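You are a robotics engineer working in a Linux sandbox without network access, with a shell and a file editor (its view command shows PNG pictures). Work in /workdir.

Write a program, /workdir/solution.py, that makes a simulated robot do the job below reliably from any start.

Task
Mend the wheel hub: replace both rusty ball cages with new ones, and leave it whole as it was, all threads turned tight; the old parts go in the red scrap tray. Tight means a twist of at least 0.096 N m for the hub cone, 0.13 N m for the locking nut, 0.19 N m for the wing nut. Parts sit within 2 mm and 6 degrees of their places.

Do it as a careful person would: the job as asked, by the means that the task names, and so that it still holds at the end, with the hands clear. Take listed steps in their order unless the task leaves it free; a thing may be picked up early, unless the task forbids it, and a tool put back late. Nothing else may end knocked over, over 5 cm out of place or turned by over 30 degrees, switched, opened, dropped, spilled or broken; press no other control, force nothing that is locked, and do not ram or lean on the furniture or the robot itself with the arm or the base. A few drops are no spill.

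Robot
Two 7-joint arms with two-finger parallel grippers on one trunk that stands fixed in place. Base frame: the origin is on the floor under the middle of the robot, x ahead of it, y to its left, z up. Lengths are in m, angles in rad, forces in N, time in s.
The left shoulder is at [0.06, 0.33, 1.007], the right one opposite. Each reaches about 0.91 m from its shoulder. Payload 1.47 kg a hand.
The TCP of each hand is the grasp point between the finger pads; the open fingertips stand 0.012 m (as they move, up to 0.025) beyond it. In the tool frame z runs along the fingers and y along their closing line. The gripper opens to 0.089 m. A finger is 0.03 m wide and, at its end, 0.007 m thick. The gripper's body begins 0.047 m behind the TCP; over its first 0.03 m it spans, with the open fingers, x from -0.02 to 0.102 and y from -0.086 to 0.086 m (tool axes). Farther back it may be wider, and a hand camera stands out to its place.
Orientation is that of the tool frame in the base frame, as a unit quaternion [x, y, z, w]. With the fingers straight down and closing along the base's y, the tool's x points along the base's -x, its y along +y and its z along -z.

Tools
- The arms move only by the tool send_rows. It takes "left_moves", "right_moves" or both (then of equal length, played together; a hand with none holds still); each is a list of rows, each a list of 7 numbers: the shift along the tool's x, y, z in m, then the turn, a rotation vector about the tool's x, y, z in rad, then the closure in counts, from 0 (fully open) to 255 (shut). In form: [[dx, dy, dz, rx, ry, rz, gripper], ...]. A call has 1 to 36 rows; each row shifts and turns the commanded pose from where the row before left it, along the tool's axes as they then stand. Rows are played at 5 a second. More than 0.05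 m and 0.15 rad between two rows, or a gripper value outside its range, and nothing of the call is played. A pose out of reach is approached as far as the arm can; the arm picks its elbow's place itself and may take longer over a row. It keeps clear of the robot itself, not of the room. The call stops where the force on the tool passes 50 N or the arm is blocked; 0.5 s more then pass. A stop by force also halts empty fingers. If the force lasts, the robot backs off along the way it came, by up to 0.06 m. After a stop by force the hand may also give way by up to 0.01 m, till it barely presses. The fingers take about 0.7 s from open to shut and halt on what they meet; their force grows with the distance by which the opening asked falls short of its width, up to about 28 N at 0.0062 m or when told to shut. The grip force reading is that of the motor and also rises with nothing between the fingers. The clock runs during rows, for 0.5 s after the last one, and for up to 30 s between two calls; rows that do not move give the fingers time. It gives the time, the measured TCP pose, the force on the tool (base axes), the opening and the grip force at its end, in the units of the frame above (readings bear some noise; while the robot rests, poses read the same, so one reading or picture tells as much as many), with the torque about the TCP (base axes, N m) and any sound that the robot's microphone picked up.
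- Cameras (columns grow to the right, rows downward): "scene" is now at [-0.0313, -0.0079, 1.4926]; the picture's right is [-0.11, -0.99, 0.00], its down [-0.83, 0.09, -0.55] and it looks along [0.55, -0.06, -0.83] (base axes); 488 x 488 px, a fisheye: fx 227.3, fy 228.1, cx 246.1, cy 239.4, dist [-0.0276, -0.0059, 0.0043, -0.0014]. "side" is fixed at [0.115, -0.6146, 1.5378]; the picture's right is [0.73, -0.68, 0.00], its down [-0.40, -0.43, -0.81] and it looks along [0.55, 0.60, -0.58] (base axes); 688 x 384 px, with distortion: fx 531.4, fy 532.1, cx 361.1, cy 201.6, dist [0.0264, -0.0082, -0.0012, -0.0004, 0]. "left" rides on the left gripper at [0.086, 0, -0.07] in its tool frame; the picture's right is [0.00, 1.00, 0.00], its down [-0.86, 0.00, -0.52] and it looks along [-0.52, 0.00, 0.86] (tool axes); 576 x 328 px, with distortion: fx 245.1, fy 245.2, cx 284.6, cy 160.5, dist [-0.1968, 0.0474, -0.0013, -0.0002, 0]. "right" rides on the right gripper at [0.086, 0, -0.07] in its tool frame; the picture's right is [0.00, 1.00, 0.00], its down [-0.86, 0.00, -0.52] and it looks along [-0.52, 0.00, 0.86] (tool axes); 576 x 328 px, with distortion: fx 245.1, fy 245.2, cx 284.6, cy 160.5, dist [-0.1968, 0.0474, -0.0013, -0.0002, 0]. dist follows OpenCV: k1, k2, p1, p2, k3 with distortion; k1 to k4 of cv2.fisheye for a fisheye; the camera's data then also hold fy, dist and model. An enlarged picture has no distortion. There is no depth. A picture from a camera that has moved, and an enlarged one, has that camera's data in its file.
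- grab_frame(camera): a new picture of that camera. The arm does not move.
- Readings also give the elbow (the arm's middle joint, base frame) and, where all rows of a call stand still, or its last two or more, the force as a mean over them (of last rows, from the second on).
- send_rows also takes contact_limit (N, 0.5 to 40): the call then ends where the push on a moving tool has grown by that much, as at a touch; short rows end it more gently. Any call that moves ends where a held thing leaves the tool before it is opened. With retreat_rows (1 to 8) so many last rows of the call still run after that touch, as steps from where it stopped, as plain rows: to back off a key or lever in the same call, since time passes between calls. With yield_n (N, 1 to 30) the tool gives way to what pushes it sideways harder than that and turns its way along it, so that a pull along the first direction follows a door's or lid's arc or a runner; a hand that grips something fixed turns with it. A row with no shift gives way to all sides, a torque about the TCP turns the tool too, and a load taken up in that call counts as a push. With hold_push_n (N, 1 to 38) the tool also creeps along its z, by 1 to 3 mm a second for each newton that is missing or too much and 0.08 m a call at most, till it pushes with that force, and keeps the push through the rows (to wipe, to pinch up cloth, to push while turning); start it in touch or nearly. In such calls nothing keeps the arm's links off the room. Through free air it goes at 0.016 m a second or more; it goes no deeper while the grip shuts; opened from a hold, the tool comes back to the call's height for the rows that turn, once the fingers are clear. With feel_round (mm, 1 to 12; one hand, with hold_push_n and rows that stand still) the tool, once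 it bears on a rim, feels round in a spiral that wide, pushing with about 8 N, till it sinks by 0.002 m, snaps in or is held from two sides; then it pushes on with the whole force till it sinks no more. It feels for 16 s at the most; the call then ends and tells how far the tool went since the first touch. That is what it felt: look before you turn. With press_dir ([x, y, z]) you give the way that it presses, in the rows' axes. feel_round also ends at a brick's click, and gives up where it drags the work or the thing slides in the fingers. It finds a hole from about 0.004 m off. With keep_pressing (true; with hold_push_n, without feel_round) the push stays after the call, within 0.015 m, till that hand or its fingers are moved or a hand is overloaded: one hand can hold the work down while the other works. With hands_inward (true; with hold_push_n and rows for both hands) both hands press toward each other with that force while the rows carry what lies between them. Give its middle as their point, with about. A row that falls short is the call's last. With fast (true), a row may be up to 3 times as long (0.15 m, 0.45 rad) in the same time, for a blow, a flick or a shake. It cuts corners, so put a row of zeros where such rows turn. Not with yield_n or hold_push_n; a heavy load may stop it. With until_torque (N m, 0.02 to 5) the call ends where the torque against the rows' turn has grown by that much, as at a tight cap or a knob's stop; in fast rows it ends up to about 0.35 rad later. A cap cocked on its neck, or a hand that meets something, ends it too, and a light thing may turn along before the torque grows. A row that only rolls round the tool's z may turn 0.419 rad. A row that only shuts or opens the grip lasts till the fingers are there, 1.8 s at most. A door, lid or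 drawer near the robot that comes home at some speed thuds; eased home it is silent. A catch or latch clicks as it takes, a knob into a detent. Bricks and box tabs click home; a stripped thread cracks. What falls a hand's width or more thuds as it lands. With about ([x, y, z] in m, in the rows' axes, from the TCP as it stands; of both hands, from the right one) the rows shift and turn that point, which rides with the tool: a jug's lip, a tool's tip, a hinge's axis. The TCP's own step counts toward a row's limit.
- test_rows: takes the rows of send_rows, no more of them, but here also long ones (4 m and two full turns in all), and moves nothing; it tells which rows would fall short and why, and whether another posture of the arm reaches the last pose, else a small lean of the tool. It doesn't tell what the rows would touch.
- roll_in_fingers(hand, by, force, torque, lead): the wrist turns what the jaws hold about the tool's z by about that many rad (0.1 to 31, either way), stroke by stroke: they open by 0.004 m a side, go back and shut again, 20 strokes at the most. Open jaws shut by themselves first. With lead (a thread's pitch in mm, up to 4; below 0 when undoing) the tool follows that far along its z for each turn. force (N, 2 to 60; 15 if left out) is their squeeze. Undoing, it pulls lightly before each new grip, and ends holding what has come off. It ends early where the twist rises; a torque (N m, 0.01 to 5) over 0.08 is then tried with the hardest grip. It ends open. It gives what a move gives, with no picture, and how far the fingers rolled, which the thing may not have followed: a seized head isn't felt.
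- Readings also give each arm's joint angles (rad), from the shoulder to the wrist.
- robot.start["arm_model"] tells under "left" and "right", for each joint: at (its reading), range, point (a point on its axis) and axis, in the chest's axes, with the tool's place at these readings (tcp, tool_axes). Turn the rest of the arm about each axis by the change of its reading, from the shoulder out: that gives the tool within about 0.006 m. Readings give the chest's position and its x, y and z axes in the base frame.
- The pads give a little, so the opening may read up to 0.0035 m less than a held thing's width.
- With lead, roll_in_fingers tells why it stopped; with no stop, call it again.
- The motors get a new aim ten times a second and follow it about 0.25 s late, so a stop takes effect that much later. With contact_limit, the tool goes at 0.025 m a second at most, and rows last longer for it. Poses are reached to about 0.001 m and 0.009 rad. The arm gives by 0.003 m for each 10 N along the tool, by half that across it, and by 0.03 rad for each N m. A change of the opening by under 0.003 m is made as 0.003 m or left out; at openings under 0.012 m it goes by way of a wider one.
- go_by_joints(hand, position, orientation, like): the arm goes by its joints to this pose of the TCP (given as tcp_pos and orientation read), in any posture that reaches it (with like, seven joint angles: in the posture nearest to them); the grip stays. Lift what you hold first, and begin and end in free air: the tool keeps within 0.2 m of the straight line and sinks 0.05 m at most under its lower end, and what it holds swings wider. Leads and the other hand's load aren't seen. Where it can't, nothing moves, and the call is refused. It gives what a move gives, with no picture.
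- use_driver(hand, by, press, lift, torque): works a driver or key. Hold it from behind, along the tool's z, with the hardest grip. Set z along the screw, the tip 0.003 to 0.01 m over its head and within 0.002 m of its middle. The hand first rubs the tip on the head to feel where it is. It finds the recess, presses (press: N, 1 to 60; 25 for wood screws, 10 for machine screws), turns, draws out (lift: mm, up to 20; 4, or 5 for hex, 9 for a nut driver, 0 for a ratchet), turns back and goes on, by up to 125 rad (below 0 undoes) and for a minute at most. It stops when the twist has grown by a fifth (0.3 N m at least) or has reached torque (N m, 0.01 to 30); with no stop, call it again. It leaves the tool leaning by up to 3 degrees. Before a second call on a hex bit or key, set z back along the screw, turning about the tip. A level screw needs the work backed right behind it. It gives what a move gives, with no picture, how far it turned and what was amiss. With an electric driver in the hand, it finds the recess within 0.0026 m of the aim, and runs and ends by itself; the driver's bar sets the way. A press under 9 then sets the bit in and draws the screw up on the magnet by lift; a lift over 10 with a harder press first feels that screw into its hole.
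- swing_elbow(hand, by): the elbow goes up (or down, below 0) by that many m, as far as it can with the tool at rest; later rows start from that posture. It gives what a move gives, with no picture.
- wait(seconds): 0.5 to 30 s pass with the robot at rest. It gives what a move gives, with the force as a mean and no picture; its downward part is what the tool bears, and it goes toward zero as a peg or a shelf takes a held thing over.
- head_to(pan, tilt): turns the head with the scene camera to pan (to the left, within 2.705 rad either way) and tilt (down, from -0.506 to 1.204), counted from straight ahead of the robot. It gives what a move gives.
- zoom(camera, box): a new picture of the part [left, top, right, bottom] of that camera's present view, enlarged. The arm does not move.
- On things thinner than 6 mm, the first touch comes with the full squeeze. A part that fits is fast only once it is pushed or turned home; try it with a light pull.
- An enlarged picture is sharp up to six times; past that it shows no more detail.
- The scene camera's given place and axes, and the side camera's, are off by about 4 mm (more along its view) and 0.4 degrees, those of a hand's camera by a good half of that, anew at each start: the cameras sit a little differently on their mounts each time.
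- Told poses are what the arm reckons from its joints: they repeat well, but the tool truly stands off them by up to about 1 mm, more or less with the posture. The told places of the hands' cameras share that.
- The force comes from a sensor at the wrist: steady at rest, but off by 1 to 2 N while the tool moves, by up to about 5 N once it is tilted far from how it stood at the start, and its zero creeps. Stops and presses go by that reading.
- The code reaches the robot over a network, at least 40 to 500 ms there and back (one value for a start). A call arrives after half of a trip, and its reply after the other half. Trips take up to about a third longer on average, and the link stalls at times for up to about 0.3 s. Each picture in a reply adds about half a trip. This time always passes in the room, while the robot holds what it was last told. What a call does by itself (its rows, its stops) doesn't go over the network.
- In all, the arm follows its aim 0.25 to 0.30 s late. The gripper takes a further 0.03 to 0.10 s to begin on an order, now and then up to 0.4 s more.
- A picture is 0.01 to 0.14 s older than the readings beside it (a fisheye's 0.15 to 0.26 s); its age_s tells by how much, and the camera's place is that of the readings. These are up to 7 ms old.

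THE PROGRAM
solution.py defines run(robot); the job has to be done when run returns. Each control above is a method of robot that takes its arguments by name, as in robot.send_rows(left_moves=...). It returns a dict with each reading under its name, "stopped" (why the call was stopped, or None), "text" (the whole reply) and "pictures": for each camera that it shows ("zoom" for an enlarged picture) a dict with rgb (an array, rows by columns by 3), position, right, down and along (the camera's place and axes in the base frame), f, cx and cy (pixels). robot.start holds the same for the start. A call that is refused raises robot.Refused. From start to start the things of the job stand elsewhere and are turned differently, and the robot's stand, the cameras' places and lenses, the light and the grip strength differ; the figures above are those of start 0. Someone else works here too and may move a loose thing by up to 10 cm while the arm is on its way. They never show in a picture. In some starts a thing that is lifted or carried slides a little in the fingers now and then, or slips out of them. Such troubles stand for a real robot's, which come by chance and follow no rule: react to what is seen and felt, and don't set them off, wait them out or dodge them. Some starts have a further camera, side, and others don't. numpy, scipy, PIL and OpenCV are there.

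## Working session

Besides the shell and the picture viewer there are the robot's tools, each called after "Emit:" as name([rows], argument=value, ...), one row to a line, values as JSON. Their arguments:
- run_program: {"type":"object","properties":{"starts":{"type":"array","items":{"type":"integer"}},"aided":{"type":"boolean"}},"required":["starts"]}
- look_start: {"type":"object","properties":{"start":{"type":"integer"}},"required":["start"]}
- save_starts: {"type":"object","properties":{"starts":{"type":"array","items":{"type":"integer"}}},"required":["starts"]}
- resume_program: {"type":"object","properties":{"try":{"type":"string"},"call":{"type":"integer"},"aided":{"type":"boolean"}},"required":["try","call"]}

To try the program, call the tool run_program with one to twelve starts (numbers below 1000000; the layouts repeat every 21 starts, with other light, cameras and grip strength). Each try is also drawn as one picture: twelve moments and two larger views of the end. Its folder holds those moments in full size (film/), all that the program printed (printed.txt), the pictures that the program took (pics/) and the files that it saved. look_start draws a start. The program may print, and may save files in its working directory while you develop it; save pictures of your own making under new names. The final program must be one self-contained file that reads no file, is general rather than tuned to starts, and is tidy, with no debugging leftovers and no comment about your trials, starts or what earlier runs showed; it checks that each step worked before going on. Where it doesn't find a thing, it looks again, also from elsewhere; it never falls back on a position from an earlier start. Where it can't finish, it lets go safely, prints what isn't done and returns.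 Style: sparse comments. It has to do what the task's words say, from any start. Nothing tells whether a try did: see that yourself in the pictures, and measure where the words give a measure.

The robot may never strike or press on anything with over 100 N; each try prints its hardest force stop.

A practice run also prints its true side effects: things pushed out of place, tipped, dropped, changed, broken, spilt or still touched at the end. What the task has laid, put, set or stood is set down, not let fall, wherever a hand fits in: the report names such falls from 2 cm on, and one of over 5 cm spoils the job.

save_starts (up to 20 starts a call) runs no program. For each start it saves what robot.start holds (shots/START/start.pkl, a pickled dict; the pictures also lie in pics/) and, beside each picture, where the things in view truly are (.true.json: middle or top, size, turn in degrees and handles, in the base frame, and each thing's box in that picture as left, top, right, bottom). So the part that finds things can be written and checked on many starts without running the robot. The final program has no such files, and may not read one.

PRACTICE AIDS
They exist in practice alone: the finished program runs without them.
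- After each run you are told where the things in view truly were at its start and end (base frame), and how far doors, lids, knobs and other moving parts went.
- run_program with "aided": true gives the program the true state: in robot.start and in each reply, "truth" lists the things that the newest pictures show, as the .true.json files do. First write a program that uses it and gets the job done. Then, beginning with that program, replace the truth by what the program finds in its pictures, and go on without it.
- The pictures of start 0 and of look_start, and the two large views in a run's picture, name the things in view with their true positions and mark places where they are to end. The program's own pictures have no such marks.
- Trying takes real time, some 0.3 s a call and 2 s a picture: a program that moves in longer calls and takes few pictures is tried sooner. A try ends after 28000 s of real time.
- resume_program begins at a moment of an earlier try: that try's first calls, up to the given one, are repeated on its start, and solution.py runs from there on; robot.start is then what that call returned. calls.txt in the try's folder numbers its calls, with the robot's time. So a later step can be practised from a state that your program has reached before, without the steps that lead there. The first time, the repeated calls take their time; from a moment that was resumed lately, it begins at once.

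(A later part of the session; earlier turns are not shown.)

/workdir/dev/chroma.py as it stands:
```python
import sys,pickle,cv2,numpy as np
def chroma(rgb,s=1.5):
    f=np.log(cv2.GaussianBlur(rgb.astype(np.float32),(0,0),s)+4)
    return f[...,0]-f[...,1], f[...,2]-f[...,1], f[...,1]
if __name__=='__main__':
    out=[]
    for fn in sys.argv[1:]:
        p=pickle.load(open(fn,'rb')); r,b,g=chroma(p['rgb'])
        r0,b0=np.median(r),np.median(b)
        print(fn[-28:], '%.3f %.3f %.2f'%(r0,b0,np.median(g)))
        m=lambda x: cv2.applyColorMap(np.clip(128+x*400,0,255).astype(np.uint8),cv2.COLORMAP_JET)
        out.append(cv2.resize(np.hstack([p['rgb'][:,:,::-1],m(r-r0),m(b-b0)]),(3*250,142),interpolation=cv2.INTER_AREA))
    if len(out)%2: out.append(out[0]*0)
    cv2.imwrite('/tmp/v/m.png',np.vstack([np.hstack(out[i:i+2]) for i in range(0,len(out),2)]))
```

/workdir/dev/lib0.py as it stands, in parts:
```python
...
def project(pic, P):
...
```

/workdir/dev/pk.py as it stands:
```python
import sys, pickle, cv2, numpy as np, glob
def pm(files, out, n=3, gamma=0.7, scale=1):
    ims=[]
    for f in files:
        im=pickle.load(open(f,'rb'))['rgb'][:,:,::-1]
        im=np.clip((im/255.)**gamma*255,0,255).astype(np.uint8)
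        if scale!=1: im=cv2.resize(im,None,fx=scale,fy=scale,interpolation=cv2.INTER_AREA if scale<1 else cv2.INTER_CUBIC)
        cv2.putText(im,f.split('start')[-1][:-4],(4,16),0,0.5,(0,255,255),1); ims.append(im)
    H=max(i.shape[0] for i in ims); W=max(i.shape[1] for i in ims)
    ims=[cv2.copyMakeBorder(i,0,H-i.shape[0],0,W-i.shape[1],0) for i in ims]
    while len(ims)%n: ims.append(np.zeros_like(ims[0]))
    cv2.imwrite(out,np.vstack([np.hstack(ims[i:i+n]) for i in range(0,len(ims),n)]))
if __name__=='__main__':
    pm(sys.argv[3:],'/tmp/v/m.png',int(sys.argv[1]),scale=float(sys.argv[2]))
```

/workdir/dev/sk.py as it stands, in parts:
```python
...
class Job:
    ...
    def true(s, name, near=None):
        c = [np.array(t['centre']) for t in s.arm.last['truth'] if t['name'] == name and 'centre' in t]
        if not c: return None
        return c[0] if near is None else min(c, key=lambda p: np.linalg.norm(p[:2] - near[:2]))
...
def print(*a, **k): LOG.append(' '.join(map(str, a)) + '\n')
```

View /tmp/v/m.png

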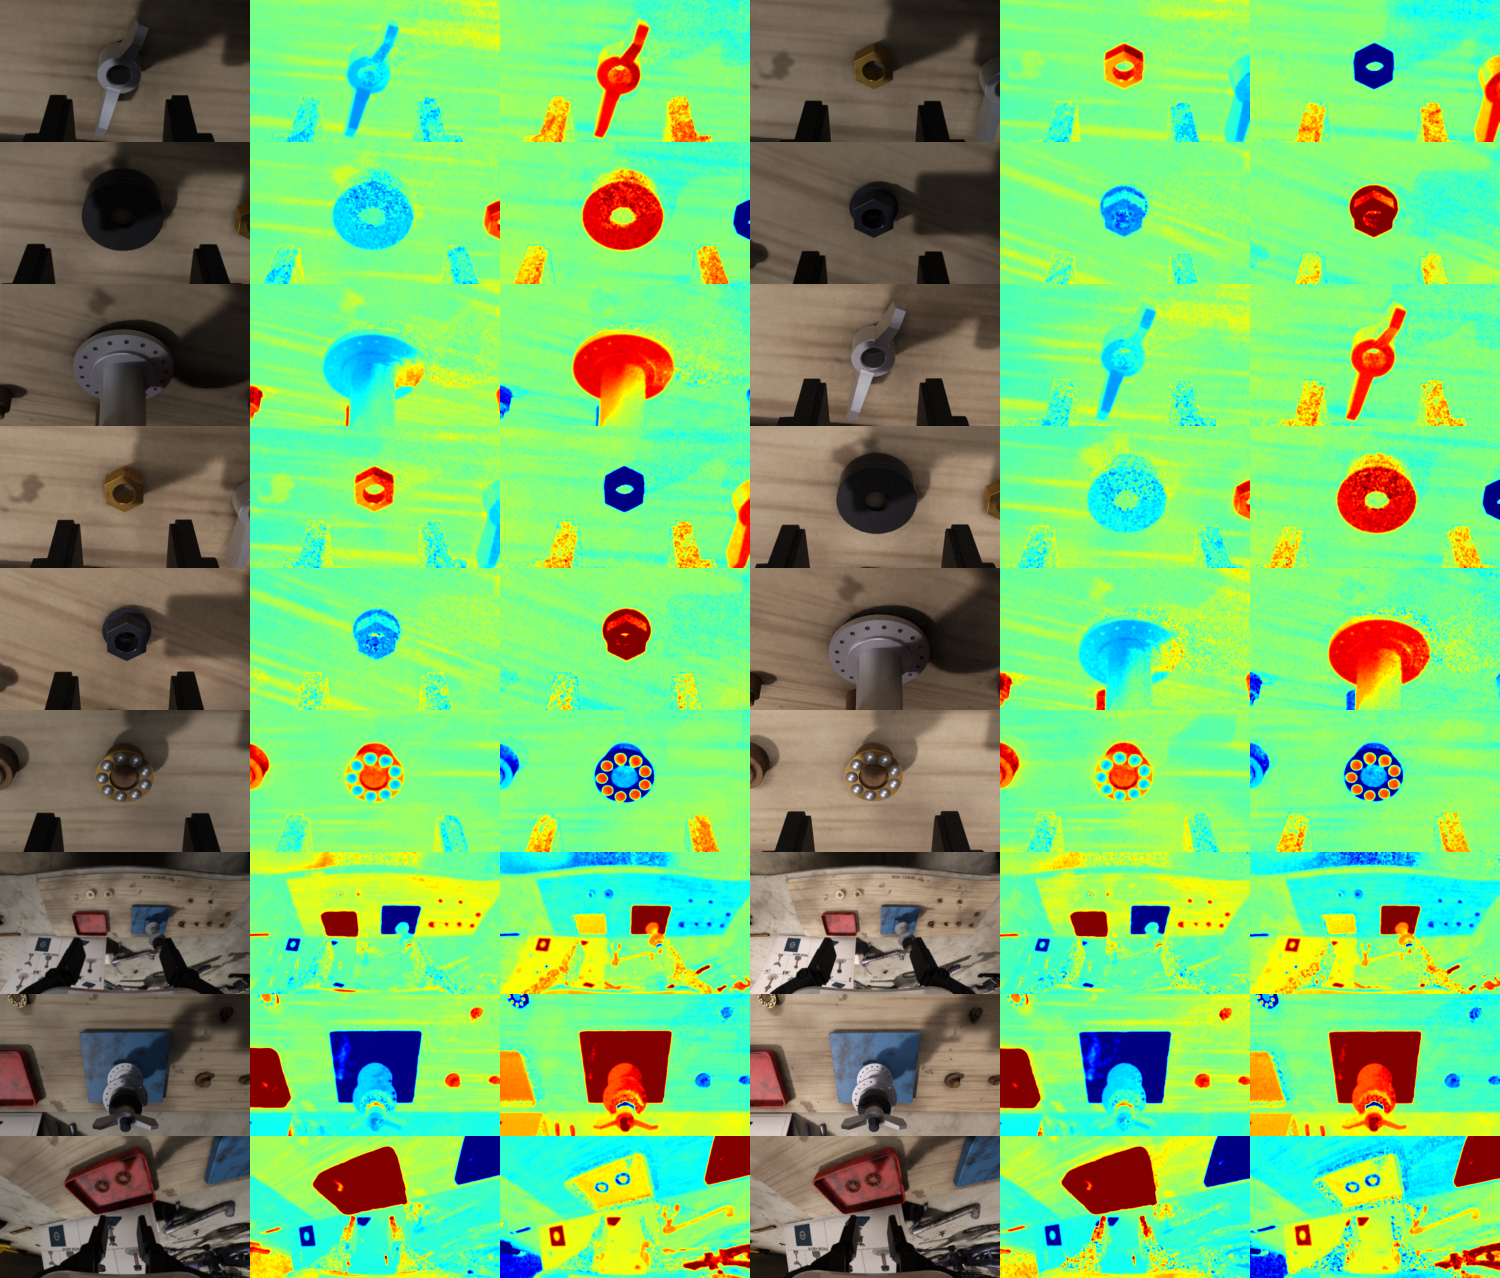

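```bash
cd /workdir && python - <<'E'
import pickle,glob,numpy as np
np.set_printoptions(suppress=True,precision=3,linewidth=200)
for n in range(20):
    s=pickle.load(open(f'shots/{n}/start.pkl','rb'))
    print(n,s['left_tcp_pos'],s['left_orientation'],s['left_joint angles'][6],s['right_tcp_pos'],s['chest position'],list(s['pictures']),'f',s['pictures']['left']['f'],s['pictures']['left']['cx'],s['pictures']['left']['cy'],s['pictures']['left']['dist'][:2])
print(s.keys())
E
python dev/pk.py 4 0.62 runs/020_start{3,5,9}/p*_wing[0-3].pkl runs/020_start{3,5}/p*_{upper,lower,bare,lower_new,upper_new,shell_on,shell}.pkl runs/020_start{1,5}/p*_fetchf_hub*.pkl
```

```text
0 [0.3546, 0.1662, 1.1487] [0.0, 1.0, 0.0, 0.0] -2.384 [0.3853, -0.0687, 1.0987] [-0.0002, -0.0, 1.0068] ['scene', 'right', 'left', 'side'] f 245.1 284.6 160.5 [-0.197  0.047]
1 [0.3582, 0.2924, 1.1342] [0.0, 1.0, 0.002, 0.001] -2.532 [0.3853, -0.069, 1.1037] [0.0, -0.0002, 1.0071] ['scene', 'right', 'left', 'side'] f 245.1 284.6 160.5 [-0.197  0.047]
2 [0.3562, 0.1632, 1.1827] [0.0, 1.0, -0.001, 0.001] -2.456 [0.3574, -0.1604, 1.1244] [0.0001, 0.0, 1.0069] ['scene', 'right', 'left', 'side'] f 245.1 284.6 160.5 [-0.197  0.047]
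3 [0.3172, 0.2293, 1.1639] [-0.001, 1.0, 0.0, 0.0] -2.314 [0.3813, -0.0885, 1.1525] [0.0, 0.0001, 1.0072] ['scene', 'right', 'left', 'side'] f 245.1 284.6 160.5 [-0.197  0.047]
4 [0.3557, 0.1643, 1.1706] [-0.001, 1.0, 0.001, -0.002] -2.494 [0.3748, -0.1134, 1.0911] [0.0001, -0.0001, 1.0068] ['scene', 'right', 'left', 'side'] f 245.1 284.6 160.5 [-0.197  0.047]
5 [0.3353, 0.2023, 1.1842] [-0.001, 1.0, 0.0, -0.001] -2.41 [0.3786, -0.1011, 1.1392] [-0.0, -0.0001, 1.0068] ['scene', 'right', 'left', 'side'] f 245.1 284.6 160.5 [-0.197  0.047]
6 [0.3852, 0.2558, 1.0952] [0.0, 1.0, 0.0, 0.001] -2.339 [0.3709, -0.1266, 1.1778] [-0.0001, -0.0, 1.007] ['scene', 'right', 'left', 'side'] f 245.1 284.6 160.5 [-0.197  0.047]
7 [0.3492, 0.177, 1.1617] [0.001, 1.0, 0.0, 0.0] -2.388 [0.3848, -0.0727, 1.1513] [-0.0001, 0.0003, 1.0069] ['scene', 'right', 'left', 'side'] f 245.1 284.6 160.5 [-0.197  0.047]
8 [0.3019, 0.2491, 1.1792] [0.0, 1.0, 0.0, 0.0] -2.377 [0.3181, -0.0395, 1.1442] [0.0, -0.0001, 1.0072] ['scene', 'right', 'left', 'side'] f 245.1 284.6 160.5 [-0.197  0.047]
9 [0.415, 0.2045, 1.0901] [0.0, 1.0, 0.0, 0.0] -2.688 [0.3644, -0.1434, 1.1701] [0.0, 0.0, 1.007] ['scene', 'right', 'left', 'side'] f 245.1 284.6 160.5 [-0.197  0.047]
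10 [0.3632, 0.1485, 1.1062] [0.0, 1.0, 0.001, 0.001] -2.412 [0.3578, -0.1593, 1.094] [-0.0001, -0.0, 1.007] ['scene', 'right', 'left', 'side'] f 245.1 284.6 160.5 [-0.197  0.047]
11 [0.3568, 0.1639, 1.1293] [-0.001, 1.0, 0.0, 0.0] -2.423 [0.3546, -0.1654, 1.1322] [-0.0001, 0.0, 1.0067] ['scene', 'right', 'left', 'side'] f 245.1 284.6 160.5 [-0.197  0.047]
12 [0.4192, 0.1952, 1.0894] [-0.001, 1.0, 0.002, 0.0] -2.695 [0.3838, -0.0782, 1.1486] [-0.0, -0.0001, 1.007] ['scene', 'right', 'left', 'side'] f 245.1 284.6 160.5 [-0.197  0.047]
13 [0.3413, 0.1914, 1.1548] [0.001, 1.0, 0.0, 0.001] -2.423 [0.3662, -0.1387, 1.1731] [0.0, -0.0002, 1.0072] ['scene', 'right', 'left', 'side'] f 245.1 284.6 160.5 [-0.197  0.047]
14 [0.4031, 0.2273, 1.0853] [0.001, 1.0, 0.0, 0.0] -2.628 [0.3772, -0.1064, 1.144] [0.0, -0.0, 1.007] ['scene', 'right', 'left', 'side'] f 245.1 284.6 160.5 [-0.197  0.047]
15 [0.4034, 0.2273, 1.1107] [0.0, 1.0, 0.0, 0.001] -2.368 [0.3572, -0.1608, 1.0929] [0.0001, -0.0001, 1.007] ['scene', 'right', 'left', 'side'] f 245.1 284.6 160.5 [-0.197  0.047]
16 [0.3641, 0.1436, 1.1381] [0.0, 1.0, 0.0, 0.0] -2.51 [0.3739, -0.1162, 1.0997] [0.0001, 0.0, 1.0072] ['scene', 'right', 'left', 'side'] f 245.1 284.6 160.5 [-0.197  0.047]
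17 [0.3504, 0.1753, 1.1019] [0.0, 1.0, 0.001, -0.001] -2.314 [0.3708, -0.1247, 1.1052] [-0.0001, -0.0, 1.007] ['scene', 'right', 'left', 'side'] f 245.1 284.6 160.5 [-0.197  0.047]
18 [0.3486, 0.1786, 1.1394] [0.0, 1.0, 0.0, 0.0] -2.325 [0.3589, -0.1562, 1.102] [0.0001, -0.0001, 1.0069] ['scene', 'right', 'left', 'side'] f 245.1 284.6 160.5 [-0.197  0.047]
19 [0.3511, 0.1734, 1.1413] [0.001, 1.0, 0.001, 0.0] -2.485 [0.354, -0.1661, 1.1064] [0.0001, -0.0, 1.0071] ['scene', 'right', 'left', 'side'] f 245.1 284.6 160.5 [-0.197  0.047]
dict_keys(['stopped', 'text', 'time', 'left_tcp_pos', 'left_orientation', 'left_ft_force', 'left_wrist_torque', 'left_gripper_width', 'left_grip_force', 'left_joint angles', 'left_elbow', 'right_tcp_pos', 'right_orientation', 'right_ft_force', 'right_wrist_torque', 'right_gripper_width', 'right_grip_force', 'right_joint angles', 'right_elbow', 'chest position', 'chest axes', 'head pan, tilt', 'pictures', 'arm_model'])
```

View /tmp/v/m.png

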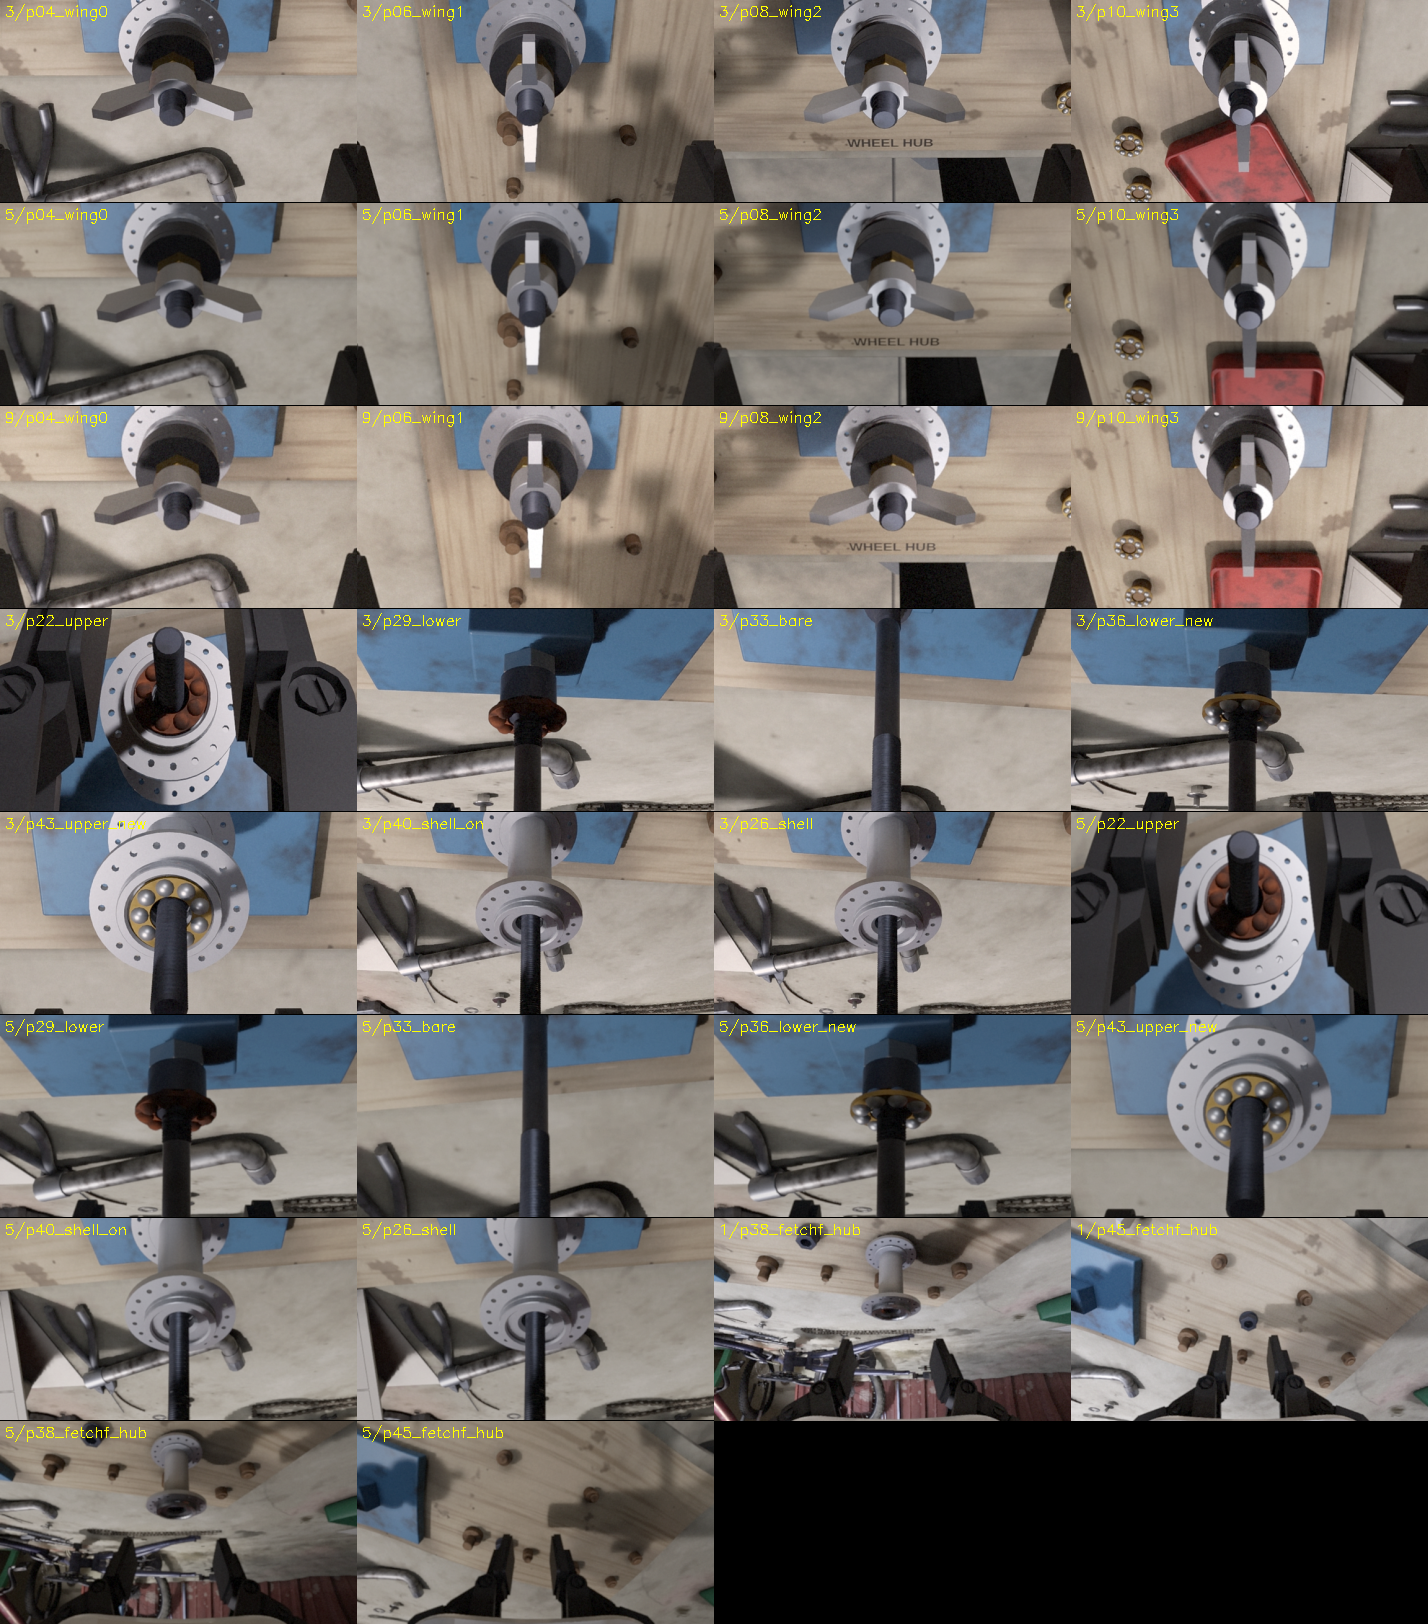

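```bash
cd /workdir && cat > dev/colstat.py <<'E'
import sys,glob,pickle,numpy as np,cv2
sys.path.insert(0,'dev')
from lib0 import project
from chroma import chroma
np.set_printoptions(suppress=True,precision=2,linewidth=200)
L=lambda f:pickle.load(open(f,'rb'))
def ring(p,c,r,z):
    a=np.linspace(0,6.28,60); P=np.stack([c[0]+r*np.cos(a),c[1]+r*np.sin(a),a*0+z],-1)
    uv=project(p,P).round().astype(int); R,Bc,G=chroma(p['rgb'],1.0)
    ok=(uv[:,0]>=0)&(uv[:,0]<576)&(uv[:,1]>=0)&(uv[:,1]<326); uv=uv[ok]
    return np.stack([R[uv[:,1],uv[:,0]],Bc[uv[:,1],uv[:,0]]],-1)
def tr(p,n): return [np.array(t['centre']) for t in p['truth'] if t['name']==n and 'centre' in t]
for n in range(1,11):
    g=lambda s:sorted(glob.glob(f'runs/020_start{n}/p*_{s}*.pkl'))
    p=L(g('cal0')[0]); h=tr(p,'hub shell')[0]
    w=np.median(ring(p,h,0.1,0.759),0)
    o=[n,w,'plate',np.median(ring(p,h,0.05,0.771),0)-w]
    for tag,name,r,z in [('parked_wing','wing nut',0.007,0.014),('parked_lock','locking nut',0.007,0.008),('parked_dust','dust shield',0.012,0.013),('parked_hub','hub cone',0.007,0.014),('upper.','rusty ball cage',0.01,0.128)]:
        p=L(g(tag)[0] if tag[-1]!='.' else g('upper')[0]); o+=[name[:4],np.median(ring(p,tr(p,name)[0],r,0.759+z),0)-w]
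    p=L(g('over1')[0]); o+=['tray',np.median(ring(p,tr(p,'red scrap tray')[0],0.03,0.763),0)-w,'cage',np.mean(ring(p,tr(p,'new ball cage')[0],0.01,0.775),0)-w,'peg',np.median(ring(p,h+[0.018,0.14,0],0.003,0.775),0)-w,'table',np.median(ring(p,h+[0.12,-0.02,0],0.02,0.75),0)-w]
    print(*o)
E
python dev/colstat.py
```

```text
1 [ 0.08 -0.07] plate [-0.37  0.37] wing [-0.09  0.19] lock [ 0.25 -0.67] dust [-0.09  0.25] hub  [-0.11  0.33] rust [0.34 0.01] tray [0.61 0.14] cage [ 0.02 -0.09] peg [ 0.17 -0.14] table [-0.05  0.06]
2 [ 0.13 -0.22] plate [-0.36  0.4 ] wing [-0.1   0.22] lock [ 0.17 -0.61] dust [-0.11  0.23] hub  [-0.13  0.34] rust [ 0.45 -0.06] tray [0.49 0.14] cage [-0.01 -0.04] peg [ 0.24 -0.23] table [-0.07  0.06]
3 [ 0.14 -0.14] plate [-0.36  0.39] wing [-0.04  0.16] lock [ 0.14 -0.5 ] dust [-0.1   0.24] hub  [-0.09  0.27] rust [-0.04  0.17] tray [0.46 0.16] cage [ 0.03 -0.12] peg [ 0.01 -0.02] table [-0.07  0.08]
4 [ 0.11 -0.12] plate [-0.33  0.39] wing [-0.09  0.2 ] lock [ 0.15 -0.53] dust [-0.1   0.24] hub  [-0.13  0.35] rust [ 0.43 -0.09] tray [0.56 0.16] cage [-0.   -0.06] peg [ 0.2  -0.19] table [-0.06  0.07]
5 [ 0.12 -0.15] plate [-0.35  0.4 ] wing [-0.09  0.23] lock [ 0.15 -0.57] dust [-0.1   0.25] hub  [-0.12  0.36] rust [0.13 0.12] tray [0.45 0.16] cage [-0.01 -0.06] peg [ 0.18 -0.13] table [-0.06  0.07]
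6 [ 0.12 -0.18] plate [-0.37  0.41] wing [-0.1   0.22] lock [ 0.2  -0.61] dust [-0.1   0.25] hub  [-0.13  0.34] rust [ 0.47 -0.08] tray [0.51 0.16] cage [-0.   -0.06] peg [ 0.24 -0.25] table [-0.06  0.07]
7 [ 0.11 -0.12] plate [-0.33  0.37] wing [-0.05  0.18] lock [ 0.15 -0.55] dust [-0.09  0.25] hub  [-0.11  0.34] rust [ 0.46 -0.08] tray [0.43 0.16] cage [ 0.01 -0.07] peg [ 0.18 -0.16] table [-0.06  0.07]
8 [ 0.16 -0.21] plate [-0.34  0.4 ] wing [-0.09  0.22] lock [ 0.18 -0.57] dust [-0.09  0.24] hub  [-0.13  0.34] rust [ 0.5 -0.1] tray [0.45 0.16] cage [-0.02 -0.06] peg [ 0.25 -0.22] table [-0.08  0.08]
9 [ 0.14 -0.17] plate [-0.31  0.39] wing [-0.04  0.19] lock [ 0.13 -0.29] dust [-0.07  0.24] hub  [-0.07  0.3 ] rust [ 0.5  -0.09] tray [0.46 0.15] cage [-0.   -0.07] peg [ 0.18 -0.15] table [-0.06  0.07]
10 [ 0.08 -0.1 ] plate [-0.33  0.38] wing [-0.08  0.21] lock [ 0.14 -0.43] dust [-0.1   0.24] hub  [-0.12  0.33] rust [0.28 0.02] tray [0.46 0.16] cage [ 0.01 -0.06] peg [ 0.18 -0.15] table [-0.06  0.07]
```

```bash
cd /workdir && python dev/pk.py 4 0.62 runs/020_start{3,4,8}/p*_tray*.pkl runs/020_start{3,8}/p*_end.pkl runs/020_start{3,8}/p*_done_*.pkl
```

```text
(no output)
```

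View /tmp/v/m.png

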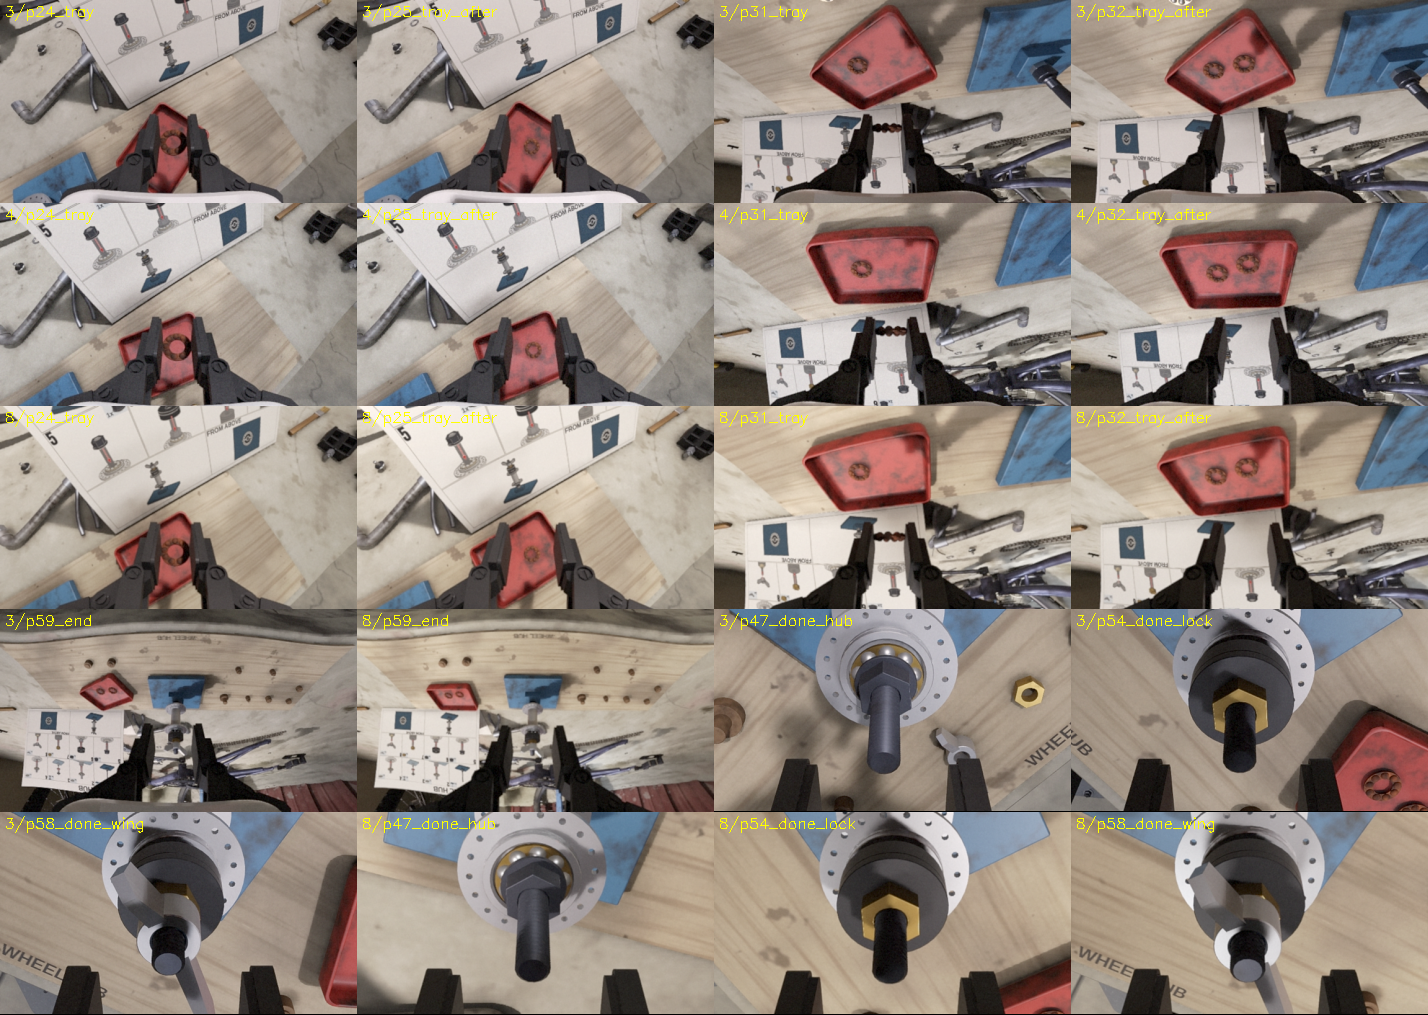

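```bash
cd /workdir && cat > dev/vis.py <<'E'
from dataclasses import dataclass, replace

import cv2
import numpy as np
from scipy.spatial.transform import Rotation as Rot

TURN = 2 * np.pi


def ramp(x, zero, one):
    return np.clip((x - zero) / (one - zero), 0, 1)


# Colours take the log ratios of red and of blue to green, less those of the wooden board.
def blue(r, b):
    return ramp(b - r, 0.45, 0.65)


def red(r, b):
    return ramp(r, 0.2, 0.35) * ramp(r + b, 0.15, 0.3)


def steel(r, b):
    return ramp(b - r, 0.1, 0.28) * ramp(r, -0.3, -0.2) * ramp(r, 0.08, 0.0)


def brass(r, b):
    return ramp(-b - r, 0.06, 0.25)


def ball_ring(r, b):
    return np.maximum(steel(r, b), brass(r, b))


def rust(r, b):
    return ramp(r, 0.15, 0.3) * ramp(b, 0.1, 0.0) * ramp(r + b, 0.05, 0.15)


def clutter(r, b):
    return ramp(np.hypot(r, b), 0.12, 0.2)


def disc(radius, sides=32, centre=(0, 0)):
    angles = np.arange(sides) * TURN / sides
    return radius * np.column_stack([np.cos(angles), np.sin(angles)]) + centre


def box(length, width, centre=(0, 0)):
    return np.array([[1, 1], [-1, 1], [-1, -1], [1, -1]]) * [length / 2, width / 2] + centre


def rotate(points, angle):
    c, s = np.cos(angle), np.sin(angle)
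    return np.asarray(points) @ np.array([[c, s], [-s, c]])


@dataclass(frozen=True)
class Shape:
    colour: callable
    prisms: list  # outline, bottom, top; from the lowest up
    face: float
    hole: float
    period: float = 0.0


HEXAGON = disc(0.017 / np.sqrt(3), 6)
WING = Shape(steel, [(disc(0.0094), 0, 0.014)]
             + [(box(0.009, 0.004, (x, 0)), 0.003, 0.018) for x in (-0.0135, 0.0135)]
             + [(box(0.011, 0.004, (x, 0)), 0.01, 0.022) for x in (-0.0235, 0.0235)],
             0.014, 0.0045, np.pi)
LOCK = Shape(brass, [(HEXAGON, 0, 0.008)], 0.008, 0.0045, TURN / 6)
SHIELD = Shape(steel, [(disc(0.0175), 0, 0.013)], 0.013, 0.005)
CONE = Shape(steel, [(disc(0.011), 0, 0.005), (HEXAGON, 0.005, 0.014)], 0.014, 0.0045, TURN / 6)
SHELL = Shape(steel, [(disc(0.026), 0, 0.009), (disc(0.026), 0.063, 0.066), (disc(0.017), 0.066, 0.072)],
              0.072, 0.0135)
NEW = Shape(ball_ring, [(disc(0.013), 0.002, 0.004)], 0.004, 0.0065)
OLD = replace(NEW, colour=rust)


class View:
    """A picture of the hand camera that can be laid out flat at any height."""

    def __init__(self, picture, wood=None, hidden=()):
        self.picture = picture
        self.camera = np.array(picture['position'])
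        log = np.log(cv2.GaussianBlur(picture['rgb'].astype(np.float32), (0, 0), 1.0) + 4)
        self.chroma = log[..., ::2] - log[..., 1:2]
        self.chroma -= np.median(self.chroma, axis=(0, 1)) if wood is None else wood
        for corners in hidden:
            mask = np.zeros(log.shape[:2], np.uint8)
            cv2.fillConvexPoly(mask, cv2.convexHull(self.project(corners).astype(np.int32)), 1)
            self.chroma[mask > 0] = np.nan

    def project(self, points):
        pic = self.picture
        x, y, z = np.moveaxis((points - self.camera) @ np.array([pic['right'], pic['down'], pic['along']]).T, -1, 0)
        x, y = x / np.maximum(z, 1e-3), y / np.maximum(z, 1e-3)
        k1, k2 = pic.get('dist', (0, 0))[:2]
        r2 = np.minimum(x * x + y * y, 4)
        scale = pic['f'] * (1 + k1 * r2 + k2 * r2 * r2)
        return np.stack([scale * x + pic['cx'], scale * y + pic['cy']], -1).astype(np.float32)

    def flat(self, centre, half, cell):
        """Chroma on a level square, rows along x; NaN where it can't be seen."""
        steps = np.arange(-round(half / cell), round(half / cell) + 1) * cell
        x, y = np.meshgrid(steps, steps, indexing='ij')
        pixels = self.project(np.stack([x, y, 0 * x], -1) + centre)
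        chroma = cv2.remap(self.chroma, pixels, None, cv2.INTER_LINEAR, borderValue=(np.nan, np.nan))
        return chroma[..., 0], chroma[..., 1]

    def rectangles(self, colour, centre, half):
        """Middle, long side, short side and direction of each solid patch of a colour."""
        cell = half / 300
        mask = (np.nan_to_num(colour(*self.flat(centre, half, cell))) > 0.5).astype(np.uint8)
        mask = cv2.morphologyEx(mask, cv2.MORPH_OPEN, np.ones((5, 5), np.uint8))
        outlines, _ = cv2.findContours(mask, cv2.RETR_EXTERNAL, cv2.CHAIN_APPROX_NONE)
        for outline in sorted(outlines, key=cv2.contourArea, reverse=True):
            middle, (a, b), angle = cv2.minAreaRect(outline[..., ::-1].copy())
            if cv2.contourArea(outline) > 0.6 * a * b:
                direction = np.radians(angle) + (np.pi / 2 if b > a else 0)
                yield centre[:2] + np.array(middle) * cell - half, (max(a, b) + 1) * cell, (min(a, b) + 1) * cell, direction

    def template(self, shape, foot, yaw, cell):
        """Weights +1 over the shape's top faces and -1 around its outline, as seen from here."""
        eye = self.camera - foot

        def pixels(outline, height):
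            flat = eye[:2] + (rotate(outline, yaw) - eye[:2]) * (eye[2] - shape.face) / (eye[2] - height)
            return np.round((flat[:, ::-1] / cell + reach) * 16).astype(np.int32)

        reach = round((max(np.abs(outline).max() for outline, _, _ in shape.prisms) + 0.012) / cell)
        body, top = np.zeros((2, 2 * reach + 1, 2 * reach + 1), np.uint8)
        for outline, low, high in shape.prisms:
            hull = cv2.convexHull(np.vstack([pixels(outline, low), pixels(outline, high)]))
            cv2.fillConvexPoly(body, hull, 1, shift=4)
            cv2.fillConvexPoly(top, hull, 0, shift=4)
            cv2.fillConvexPoly(top, pixels(outline, high), 1, shift=4)
        cv2.fillConvexPoly(top, pixels(disc(shape.hole), shape.face), 0, shift=4)
        around = (body == 0) & (cv2.distanceTransform(1 - body, cv2.DIST_L2, 3) * cell < 0.003)
        return (top / top.sum() - around / around.sum()).astype(np.float32)

    def match(self, shape, foot, half, cell, others=()):
        """Score, place and yaw of the best fit of an upright shape near foot."""
        best = -1, foot[:2], 0
        image = None
        for yaw in np.arange(0, shape.period or 0.1, 0.1):
            template = self.template(shape, foot, yaw, cell)
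            reach = round(half / cell)
            if image is None:
                span = (reach + len(template) // 2) * cell
                image = np.nan_to_num(shape.colour(*self.flat(foot + [0, 0, shape.face], span, cell)))
            scores = cv2.matchTemplate(image, template, cv2.TM_CCORR)
            for other in others:
                row, column = (other[:2] - foot[:2]) / cell + reach
                cv2.circle(scores, (round(column), round(row)), round(0.02 / cell), -1, -1)
            _, score, _, (column, row) = cv2.minMaxLoc(scores)
            if score > best[0]:
                best = score, foot[:2] + (np.array([row, column]) - reach) * cell, yaw
        return best
E
cat > dev/t1.py <<'E'
import sys,glob,pickle,numpy as np,cv2,time
sys.path.insert(0,'dev')
from vis import *
np.set_printoptions(suppress=True,precision=1,linewidth=200)
L=lambda f:pickle.load(open(f,'rb'))
def tr(p,n): return [t for t in p['truth'] if t['name']==n and 'centre' in t]
def fingers(p):
    R=Rot.from_quat(p['quat']); w=p['width']/2
    return [p['tcp']+R.apply([[x,s*(w+y),z] for x in(-0.017,0.017) for y,z in((-0.002,0.027),(0.01,0.027),(-0.002,-0.03),(0.03,-0.03))]) for s in(1,-1)]
def woodof(n):
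    p=L(glob.glob(f'runs/020_start{n}/p*_cal2.pkl')[0]); v=View(p,np.zeros(2)); return np.median(v.chroma,axis=(0,1))
if __name__=='__main__':
  for n in range(1,11):
    g=lambda s:sorted(glob.glob(f'runs/020_start{n}/p*_{s}*.pkl'))
    wood=woodof(n); print(n,wood*100)
    for tag,name,shape,z in [('parked_wing','wing nut',WING,0),('fetch_wing','wing nut',WING,0),('parked_lock','locking nut',LOCK,0),('fetch_lock','locking nut',LOCK,0),('parked_dust','dust shield',SHIELD,0),('fetch_dust','dust shield',SHIELD,0),('parked_hub','hub cone',CONE,0),('new1','new ball cage',NEW,0.012)]:
        if not g(tag): continue
        p=L(g(tag)[0]); T=tr(p,name)
        if not T: continue
        t=min(T,key=lambda t:np.linalg.norm(np.array(t['centre'])-p['tcp'])); c=np.array(t['centre']); t0=time.time()
        v=View(p,wood,fingers(p)); sc,xy,yaw=v.match(shape,np.array([c[0]+0.003,c[1]-0.002,0.759+z]),0.012,0.0002)
        R=Rot.from_quat(p['quat']); f=lambda e:R.inv().apply([*e,0])[:2]*1000
        print('   %-12s %.2f'%(tag,sc),'vs truth',f(xy-c[:2]),'vs tcp',f(xy-p['tcp'][:2]),'yaw %.0f'%((np.degrees(yaw)-t['yaw']+30)%60-30 if shape is not WING else (np.degrees(yaw)-t['yaw']+90)%180-90),'%.2fs'%(time.time()-t0))
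E
python dev/t1.py
```

```text
1 [ 8.4 -6.5]
   parked_wing  0.73 vs truth [-2.5  1.2] vs tcp [-3.4  2. ] yaw 2 0.28s
   parked_lock  0.95 vs truth [-3.2  0.3] vs tcp [-2.8  0.7] yaw 30 0.04s
   parked_dust  0.90 vs truth [-2.4  0.1] vs tcp [-3.4  1. ] yaw -30 0.02s
   parked_hub   0.89 vs truth [-3.3 -0.3] vs tcp [-4.5  1.1] yaw 30 0.05s
   new1         0.61 vs truth [-2.8  0.2] vs tcp [-3.2  0. ] yaw -30 0.02s
2 [ 13.5 -22.5]
   parked_wing  0.87 vs truth [1.1 1.1] vs tcp [2.3 1. ] yaw -1 0.24s
   fetch_wing   0.87 vs truth [0.9 0.9] vs tcp [0.6 2.8] yaw -1 0.23s
   parked_lock  0.96 vs truth [0.4 0.4] vs tcp [1.1 2.1] yaw 30 0.05s
   fetch_lock   0.94 vs truth [-0.1  1.2] vs tcp [-0.8  2.2] yaw 30 0.04s
   parked_dust  0.94 vs truth [1.1 1.5] vs tcp [1.5 1. ] yaw -30 0.02s
   fetch_dust   0.94 vs truth [0.7 0.9] vs tcp [-0.1  2.5] yaw -30 0.02s
   parked_hub   0.92 vs truth [0.8 0.8] vs tcp [0.8 0.3] yaw 30 0.05s
   new1         0.65 vs truth [0.8 0.8] vs tcp [-0.3  1.6] yaw -30 0.02s
3 [ 13.1 -13.6]
   parked_wing  0.77 vs truth [ 1.3 -2.9] vs tcp [-0.  -3.1] yaw 0 0.24s
   fetch_wing   0.78 vs truth [ 0.9 -2.9] vs tcp [ 0.3 -2.4] yaw 0 0.24s
   parked_lock  0.91 vs truth [ 0.5 -3.4] vs tcp [-0.5 -4.1] yaw 30 0.05s
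   fetch_lock   0.91 vs truth [ 0.7 -2.9] vs tcp [-1.2 -2.8] yaw 30 0.05s
   parked_dust  0.77 vs truth [ 1.1 -2.7] vs tcp [ 1.5 -2.9] yaw -30 0.02s
   fetch_dust   0.81 vs truth [ 2.1 -3. ] vs tcp [ 1.7 -2.4] yaw -30 0.02s
   parked_hub   0.75 vs truth [ 0.4 -4. ] vs tcp [-0.4 -4.2] yaw -18 0.05s
   new1         0.62 vs truth [ 0.4 -2.8] vs tcp [-0.1 -2.6] yaw -30 0.02s
4 [ 10.7 -11.9]
   parked_wing  0.80 vs truth [2.5 1.6] vs tcp [ 1.6 -0.6] yaw -2 0.24s
   fetch_wing   0.81 vs truth [3.3 0.8] vs tcp [1.4 0.9] yaw -2 0.24s
   parked_lock  0.95 vs truth [2.1 0.6] vs tcp [1.7 0.1] yaw 30 0.05s
   fetch_lock   0.95 vs truth [2.  0.4] vs tcp [ 1.3 -0.5] yaw 30 0.05s
   parked_dust  0.90 vs truth [2.  0.6] vs tcp [ 1.8 -0.4] yaw -30 0.02s
   fetch_dust   0.91 vs truth [2.  0.4] vs tcp [ 2.4 -0.1] yaw -30 0.02s
   parked_hub   0.89 vs truth [1.5 0.6] vs tcp [ 0.4 -1.5] yaw 30 0.05s
   new1         0.67 vs truth [2.2 1. ] vs tcp [2.9 2.4] yaw -30 0.02s
5 [ 11.7 -14.9]
   parked_wing  0.84 vs truth [ 1.9 -0.4] vs tcp [ 1.3 -1.7] yaw -1 0.24s
   fetch_wing   0.85 vs truth [ 2.3 -0.8] vs tcp [ 2.8 -1.4] yaw -1 0.23s
   parked_lock  0.94 vs truth [ 1.9 -0.4] vs tcp [ 2.2 -1.6] yaw 30 0.04s
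   fetch_lock   0.94 vs truth [ 2.6 -0.3] vs tcp [ 2.1 -0.1] yaw 30 0.05s
   parked_dust  0.89 vs truth [ 1.5 -1.3] vs tcp [ 2.8 -2.3] yaw -30 0.02s
   fetch_dust   0.88 vs truth [ 2.7 -1.1] vs tcp [ 4.2 -0.6] yaw -30 0.02s
   parked_hub   0.83 vs truth [ 0.9 -0.7] vs tcp [ 1.8 -1.7] yaw 24 0.05s
   new1         0.67 vs truth [ 1.8 -0.6] vs tcp [ 1.3 -1.1] yaw -30 0.02s
6 [ 12.3 -17.4]
   parked_wing  0.78 vs truth [-1.4  0.1] vs tcp [-1.5 -0.6] yaw 2 0.24s
   parked_lock  0.96 vs truth [-1.9 -0.6] vs tcp [-1.6 -1.7] yaw 30 0.05s
   parked_dust  0.95 vs truth [-1.1 -0.9] vs tcp [-1.4 -1.1] yaw -30 0.02s
   parked_hub   0.95 vs truth [-2.  -0.4] vs tcp [-1.8 -0.1] yaw 30 0.05s
7 [ 11.1 -12.1]
   parked_wing  0.82 vs truth [ 2.7 -0.9] vs tcp [ 1.6 -1.1] yaw 0 0.24s
   parked_lock  0.96 vs truth [ 2.1 -1. ] vs tcp [ 1.4 -1.8] yaw 30 0.05s
   parked_dust  0.93 vs truth [ 3.3 -0.9] vs tcp [ 3.1 -0.4] yaw -30 0.02s
   fetch_dust   0.94 vs truth [ 2.9 -0.9] vs tcp [2.8 0.9] yaw -30 0.02s
   parked_hub   0.93 vs truth [ 2.4 -0.9] vs tcp [ 1.7 -1.3] yaw 30 0.05s
   new1         0.62 vs truth [ 3.4 -1. ] vs tcp [4.4 0. ] yaw -30 0.02s
8 [ 15.  -20.5]
   parked_wing  0.78 vs truth [-0.9 -0.9] vs tcp [-1.3 -1. ] yaw 1 0.24s
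   fetch_wing   0.79 vs truth [-0.9 -0.9] vs tcp [ 0.  -1.1] yaw 1 0.24s
   parked_lock  0.96 vs truth [-1.1 -1.3] vs tcp [-1.9 -1.8] yaw 30 0.05s
   fetch_lock   0.95 vs truth [-0.9 -1.1] vs tcp [-1.6 -1.2] yaw 30 0.05s
   parked_dust  0.94 vs truth [-0.5 -1.4] vs tcp [-1.1 -1.8] yaw 29 0.02s
   fetch_dust   0.95 vs truth [-0.7 -1.5] vs tcp [-1.9 -1.3] yaw 29 0.02s
   parked_hub   0.94 vs truth [-0.7 -1.8] vs tcp [-0.1 -0.8] yaw 30 0.05s
   new1         0.65 vs truth [-1.  -1.6] vs tcp [-2.3 -0.9] yaw -30 0.02s
9 [ 15.2 -16.8]
   parked_wing  0.75 vs truth [ 3.5 -0.6] vs tcp [ 2.4 -0.9] yaw 1 0.24s
   fetch_wing   0.76 vs truth [ 3.5 -0.8] vs tcp [ 2.7 -0. ] yaw 1 0.24s
   parked_lock  0.93 vs truth [ 3.  -1.5] vs tcp [ 2.1 -2. ] yaw 30 0.05s
   fetch_lock   0.93 vs truth [ 3.  -1.5] vs tcp [ 2.4 -2.1] yaw 30 0.05s
   parked_dust  0.85 vs truth [ 3.4 -1.7] vs tcp [ 1.7 -1.3] yaw -30 0.02s
   fetch_dust   0.86 vs truth [ 3.3 -0.6] vs tcp [ 2.7 -0.3] yaw -30 0.02s
   parked_hub   0.81 vs truth [ 1.7 -1.9] vs tcp [ 1.4 -1.2] yaw 30 0.05s
   new1         0.62 vs truth [ 2.4 -1.4] vs tcp [ 1.5 -1.8] yaw -30 0.02s
10 [  8.4 -10.2]
   parked_wing  0.86 vs truth [2.8 0.5] vs tcp [2.5 0.1] yaw 0 0.25s
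   parked_lock  0.94 vs truth [2.5 1. ] vs tcp [1.2 0. ] yaw 30 0.05s
   fetch_lock   0.93 vs truth [2.5 0.7] vs tcp [0.8 1.6] yaw 30 0.05s
   parked_dust  0.84 vs truth [2.9 1.1] vs tcp [ 3.1 -0.4] yaw -30 0.02s
   fetch_dust   0.89 vs truth [2.8 0.5] vs tcp [2.8 1.4] yaw -30 0.02s
   parked_hub   0.84 vs truth [ 2. -0.] vs tcp [ 2.3 -0.9] yaw 25 0.05s
   new1         0.62 vs truth [2.6 0.2] vs tcp [2.4 2. ] yaw -30 0.02s
```

```bash
cd /workdir && cat > dev/t2.py <<'E'
import sys,json
sys.path.insert(0,'dev')
from t1 import *
print('start frames')
for n in range(20):
    s=L(f'shots/{n}/start.pkl'); p=s['pictures']['left']; v=View(p)
    T=json.load(open(glob.glob(f'shots/{n}/pics/*left*.true.json')[0])); T=T if isinstance(T,list) else T.get('things',T)
    hub=np.array([t for t in T if t['name']=='axle jig'][0]['centre'])
    o=[]
    for mid,a,b,d in v.rectangles(blue,v.camera+[0.2,0,-0.4],0.45):
        k=0.26/(a+b)
        if 0.6<k<1.6: o.append('xy err %s z %.3f asp %.2f dir %.0f'%((v.camera[:2]+(mid-v.camera[:2])*k-hub[:2])*1000,v.camera[2]-0.4*k,b/a,np.degrees(d)))
    print(n,o)
for n in range(1,11):
    g=lambda s:sorted(glob.glob(f'runs/020_start{n}/p*_{s}*.pkl'))
    wood=woodof(n); E=[];W=[]
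    for k in range(4):
        p=L(g(f'cal{k}')[0]); hub=np.array(tr(p,'hub shell')[0]['centre']); v=View(p,wood,fingers(p))
        mid,a,b,d=next(v.rectangles(blue,np.array([hub[0],hub[1],0.771]),0.12)); E.append([*(mid-hub[:2])*1000,a*1000,b*1000,np.degrees(d)%180])
        p=L(g(f'wing{k}')[0]); v=View(p,wood,fingers(p)); sc,xy,yaw=v.match(WING,np.array([hub[0],hub[1],0.759+0.154]),0.005,0.0004); W.append('%.2f %.0f %s'%(sc,np.degrees(yaw),(xy-hub[:2])*1000))
    E=np.array(E); ref=[l for l in open(f'runs/020_start{n}/log.txt') if l.startswith('hub [')][0].split(']')[0]
    print(n,'mean',E.mean(0),'02',E[[0,2]].mean(0),'13',E[[1,3]].mean(0),ref); print('    ',W)
    p=L(g('over1')[0]); v=View(p,wood,fingers(p)); t=tr(p,'red scrap tray')[0]
    mid,a,b,d=next(v.rectangles(red,np.array([hub[0],hub[1],0.759+0.02]),0.4)); print('    tray',(mid-t['centre'][:2])*1000,'%.0f %.0f %.0f'%(a*1000,b*1000,np.degrees(d)%180-180),t['yaw'])
    for f in g('tray_after')+g('end'):
        p=L(f); v=View(p,wood,fingers(p)); oth=[]; o=[]
        for k in range(3):
            sc,xy,_=v.match(OLD,np.array([*t['centre'][:2],0.763]),0.06,0.0005,oth); oth.append(xy); o.append('%.2f %s'%(sc,(xy-t['centre'][:2])*1000))
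        print('    ',f[-18:],o)
E
python dev/t2.py
```

```text
start framesTraceback (most recent call last):
  File "/workdir/dev/t2.py", line 8, in <module>
    hub=np.array([t for t in T if t['name']=='axle jig'][0]['centre'])
                 ~~~~~~~~~~~~~~~~~~~~~~~~~~~~~~~~~~~~~~~^^^
IndexError: list index out of range
```

```bash
cd /workdir && sed -i "s|    T=json.load(open(glob.glob(f'shots/{n}/pics/\*left\*.true.json')\[0\])); T=T if isinstance(T,list) else T.get('things',T)|    T=sum([json.load(open(f)) for f in glob.glob(f'shots/{n}/pics/*.true.json')],[])|; s|if t\['name'\]=='axle jig'\]\[0\]|if t['name'] in('axle jig','hub shell','wing nut')][0]|" dev/t2.py && python dev/t2.py
```

```text
start framesTraceback (most recent call last):
  File "/workdir/dev/t2.py", line 7, in <module>
    T=sum([json.load(open(f)) for f in glob.glob(f'shots/{n}/pics/*.true.json')],[])
TypeError: can only concatenate list (not "dict") to list
```

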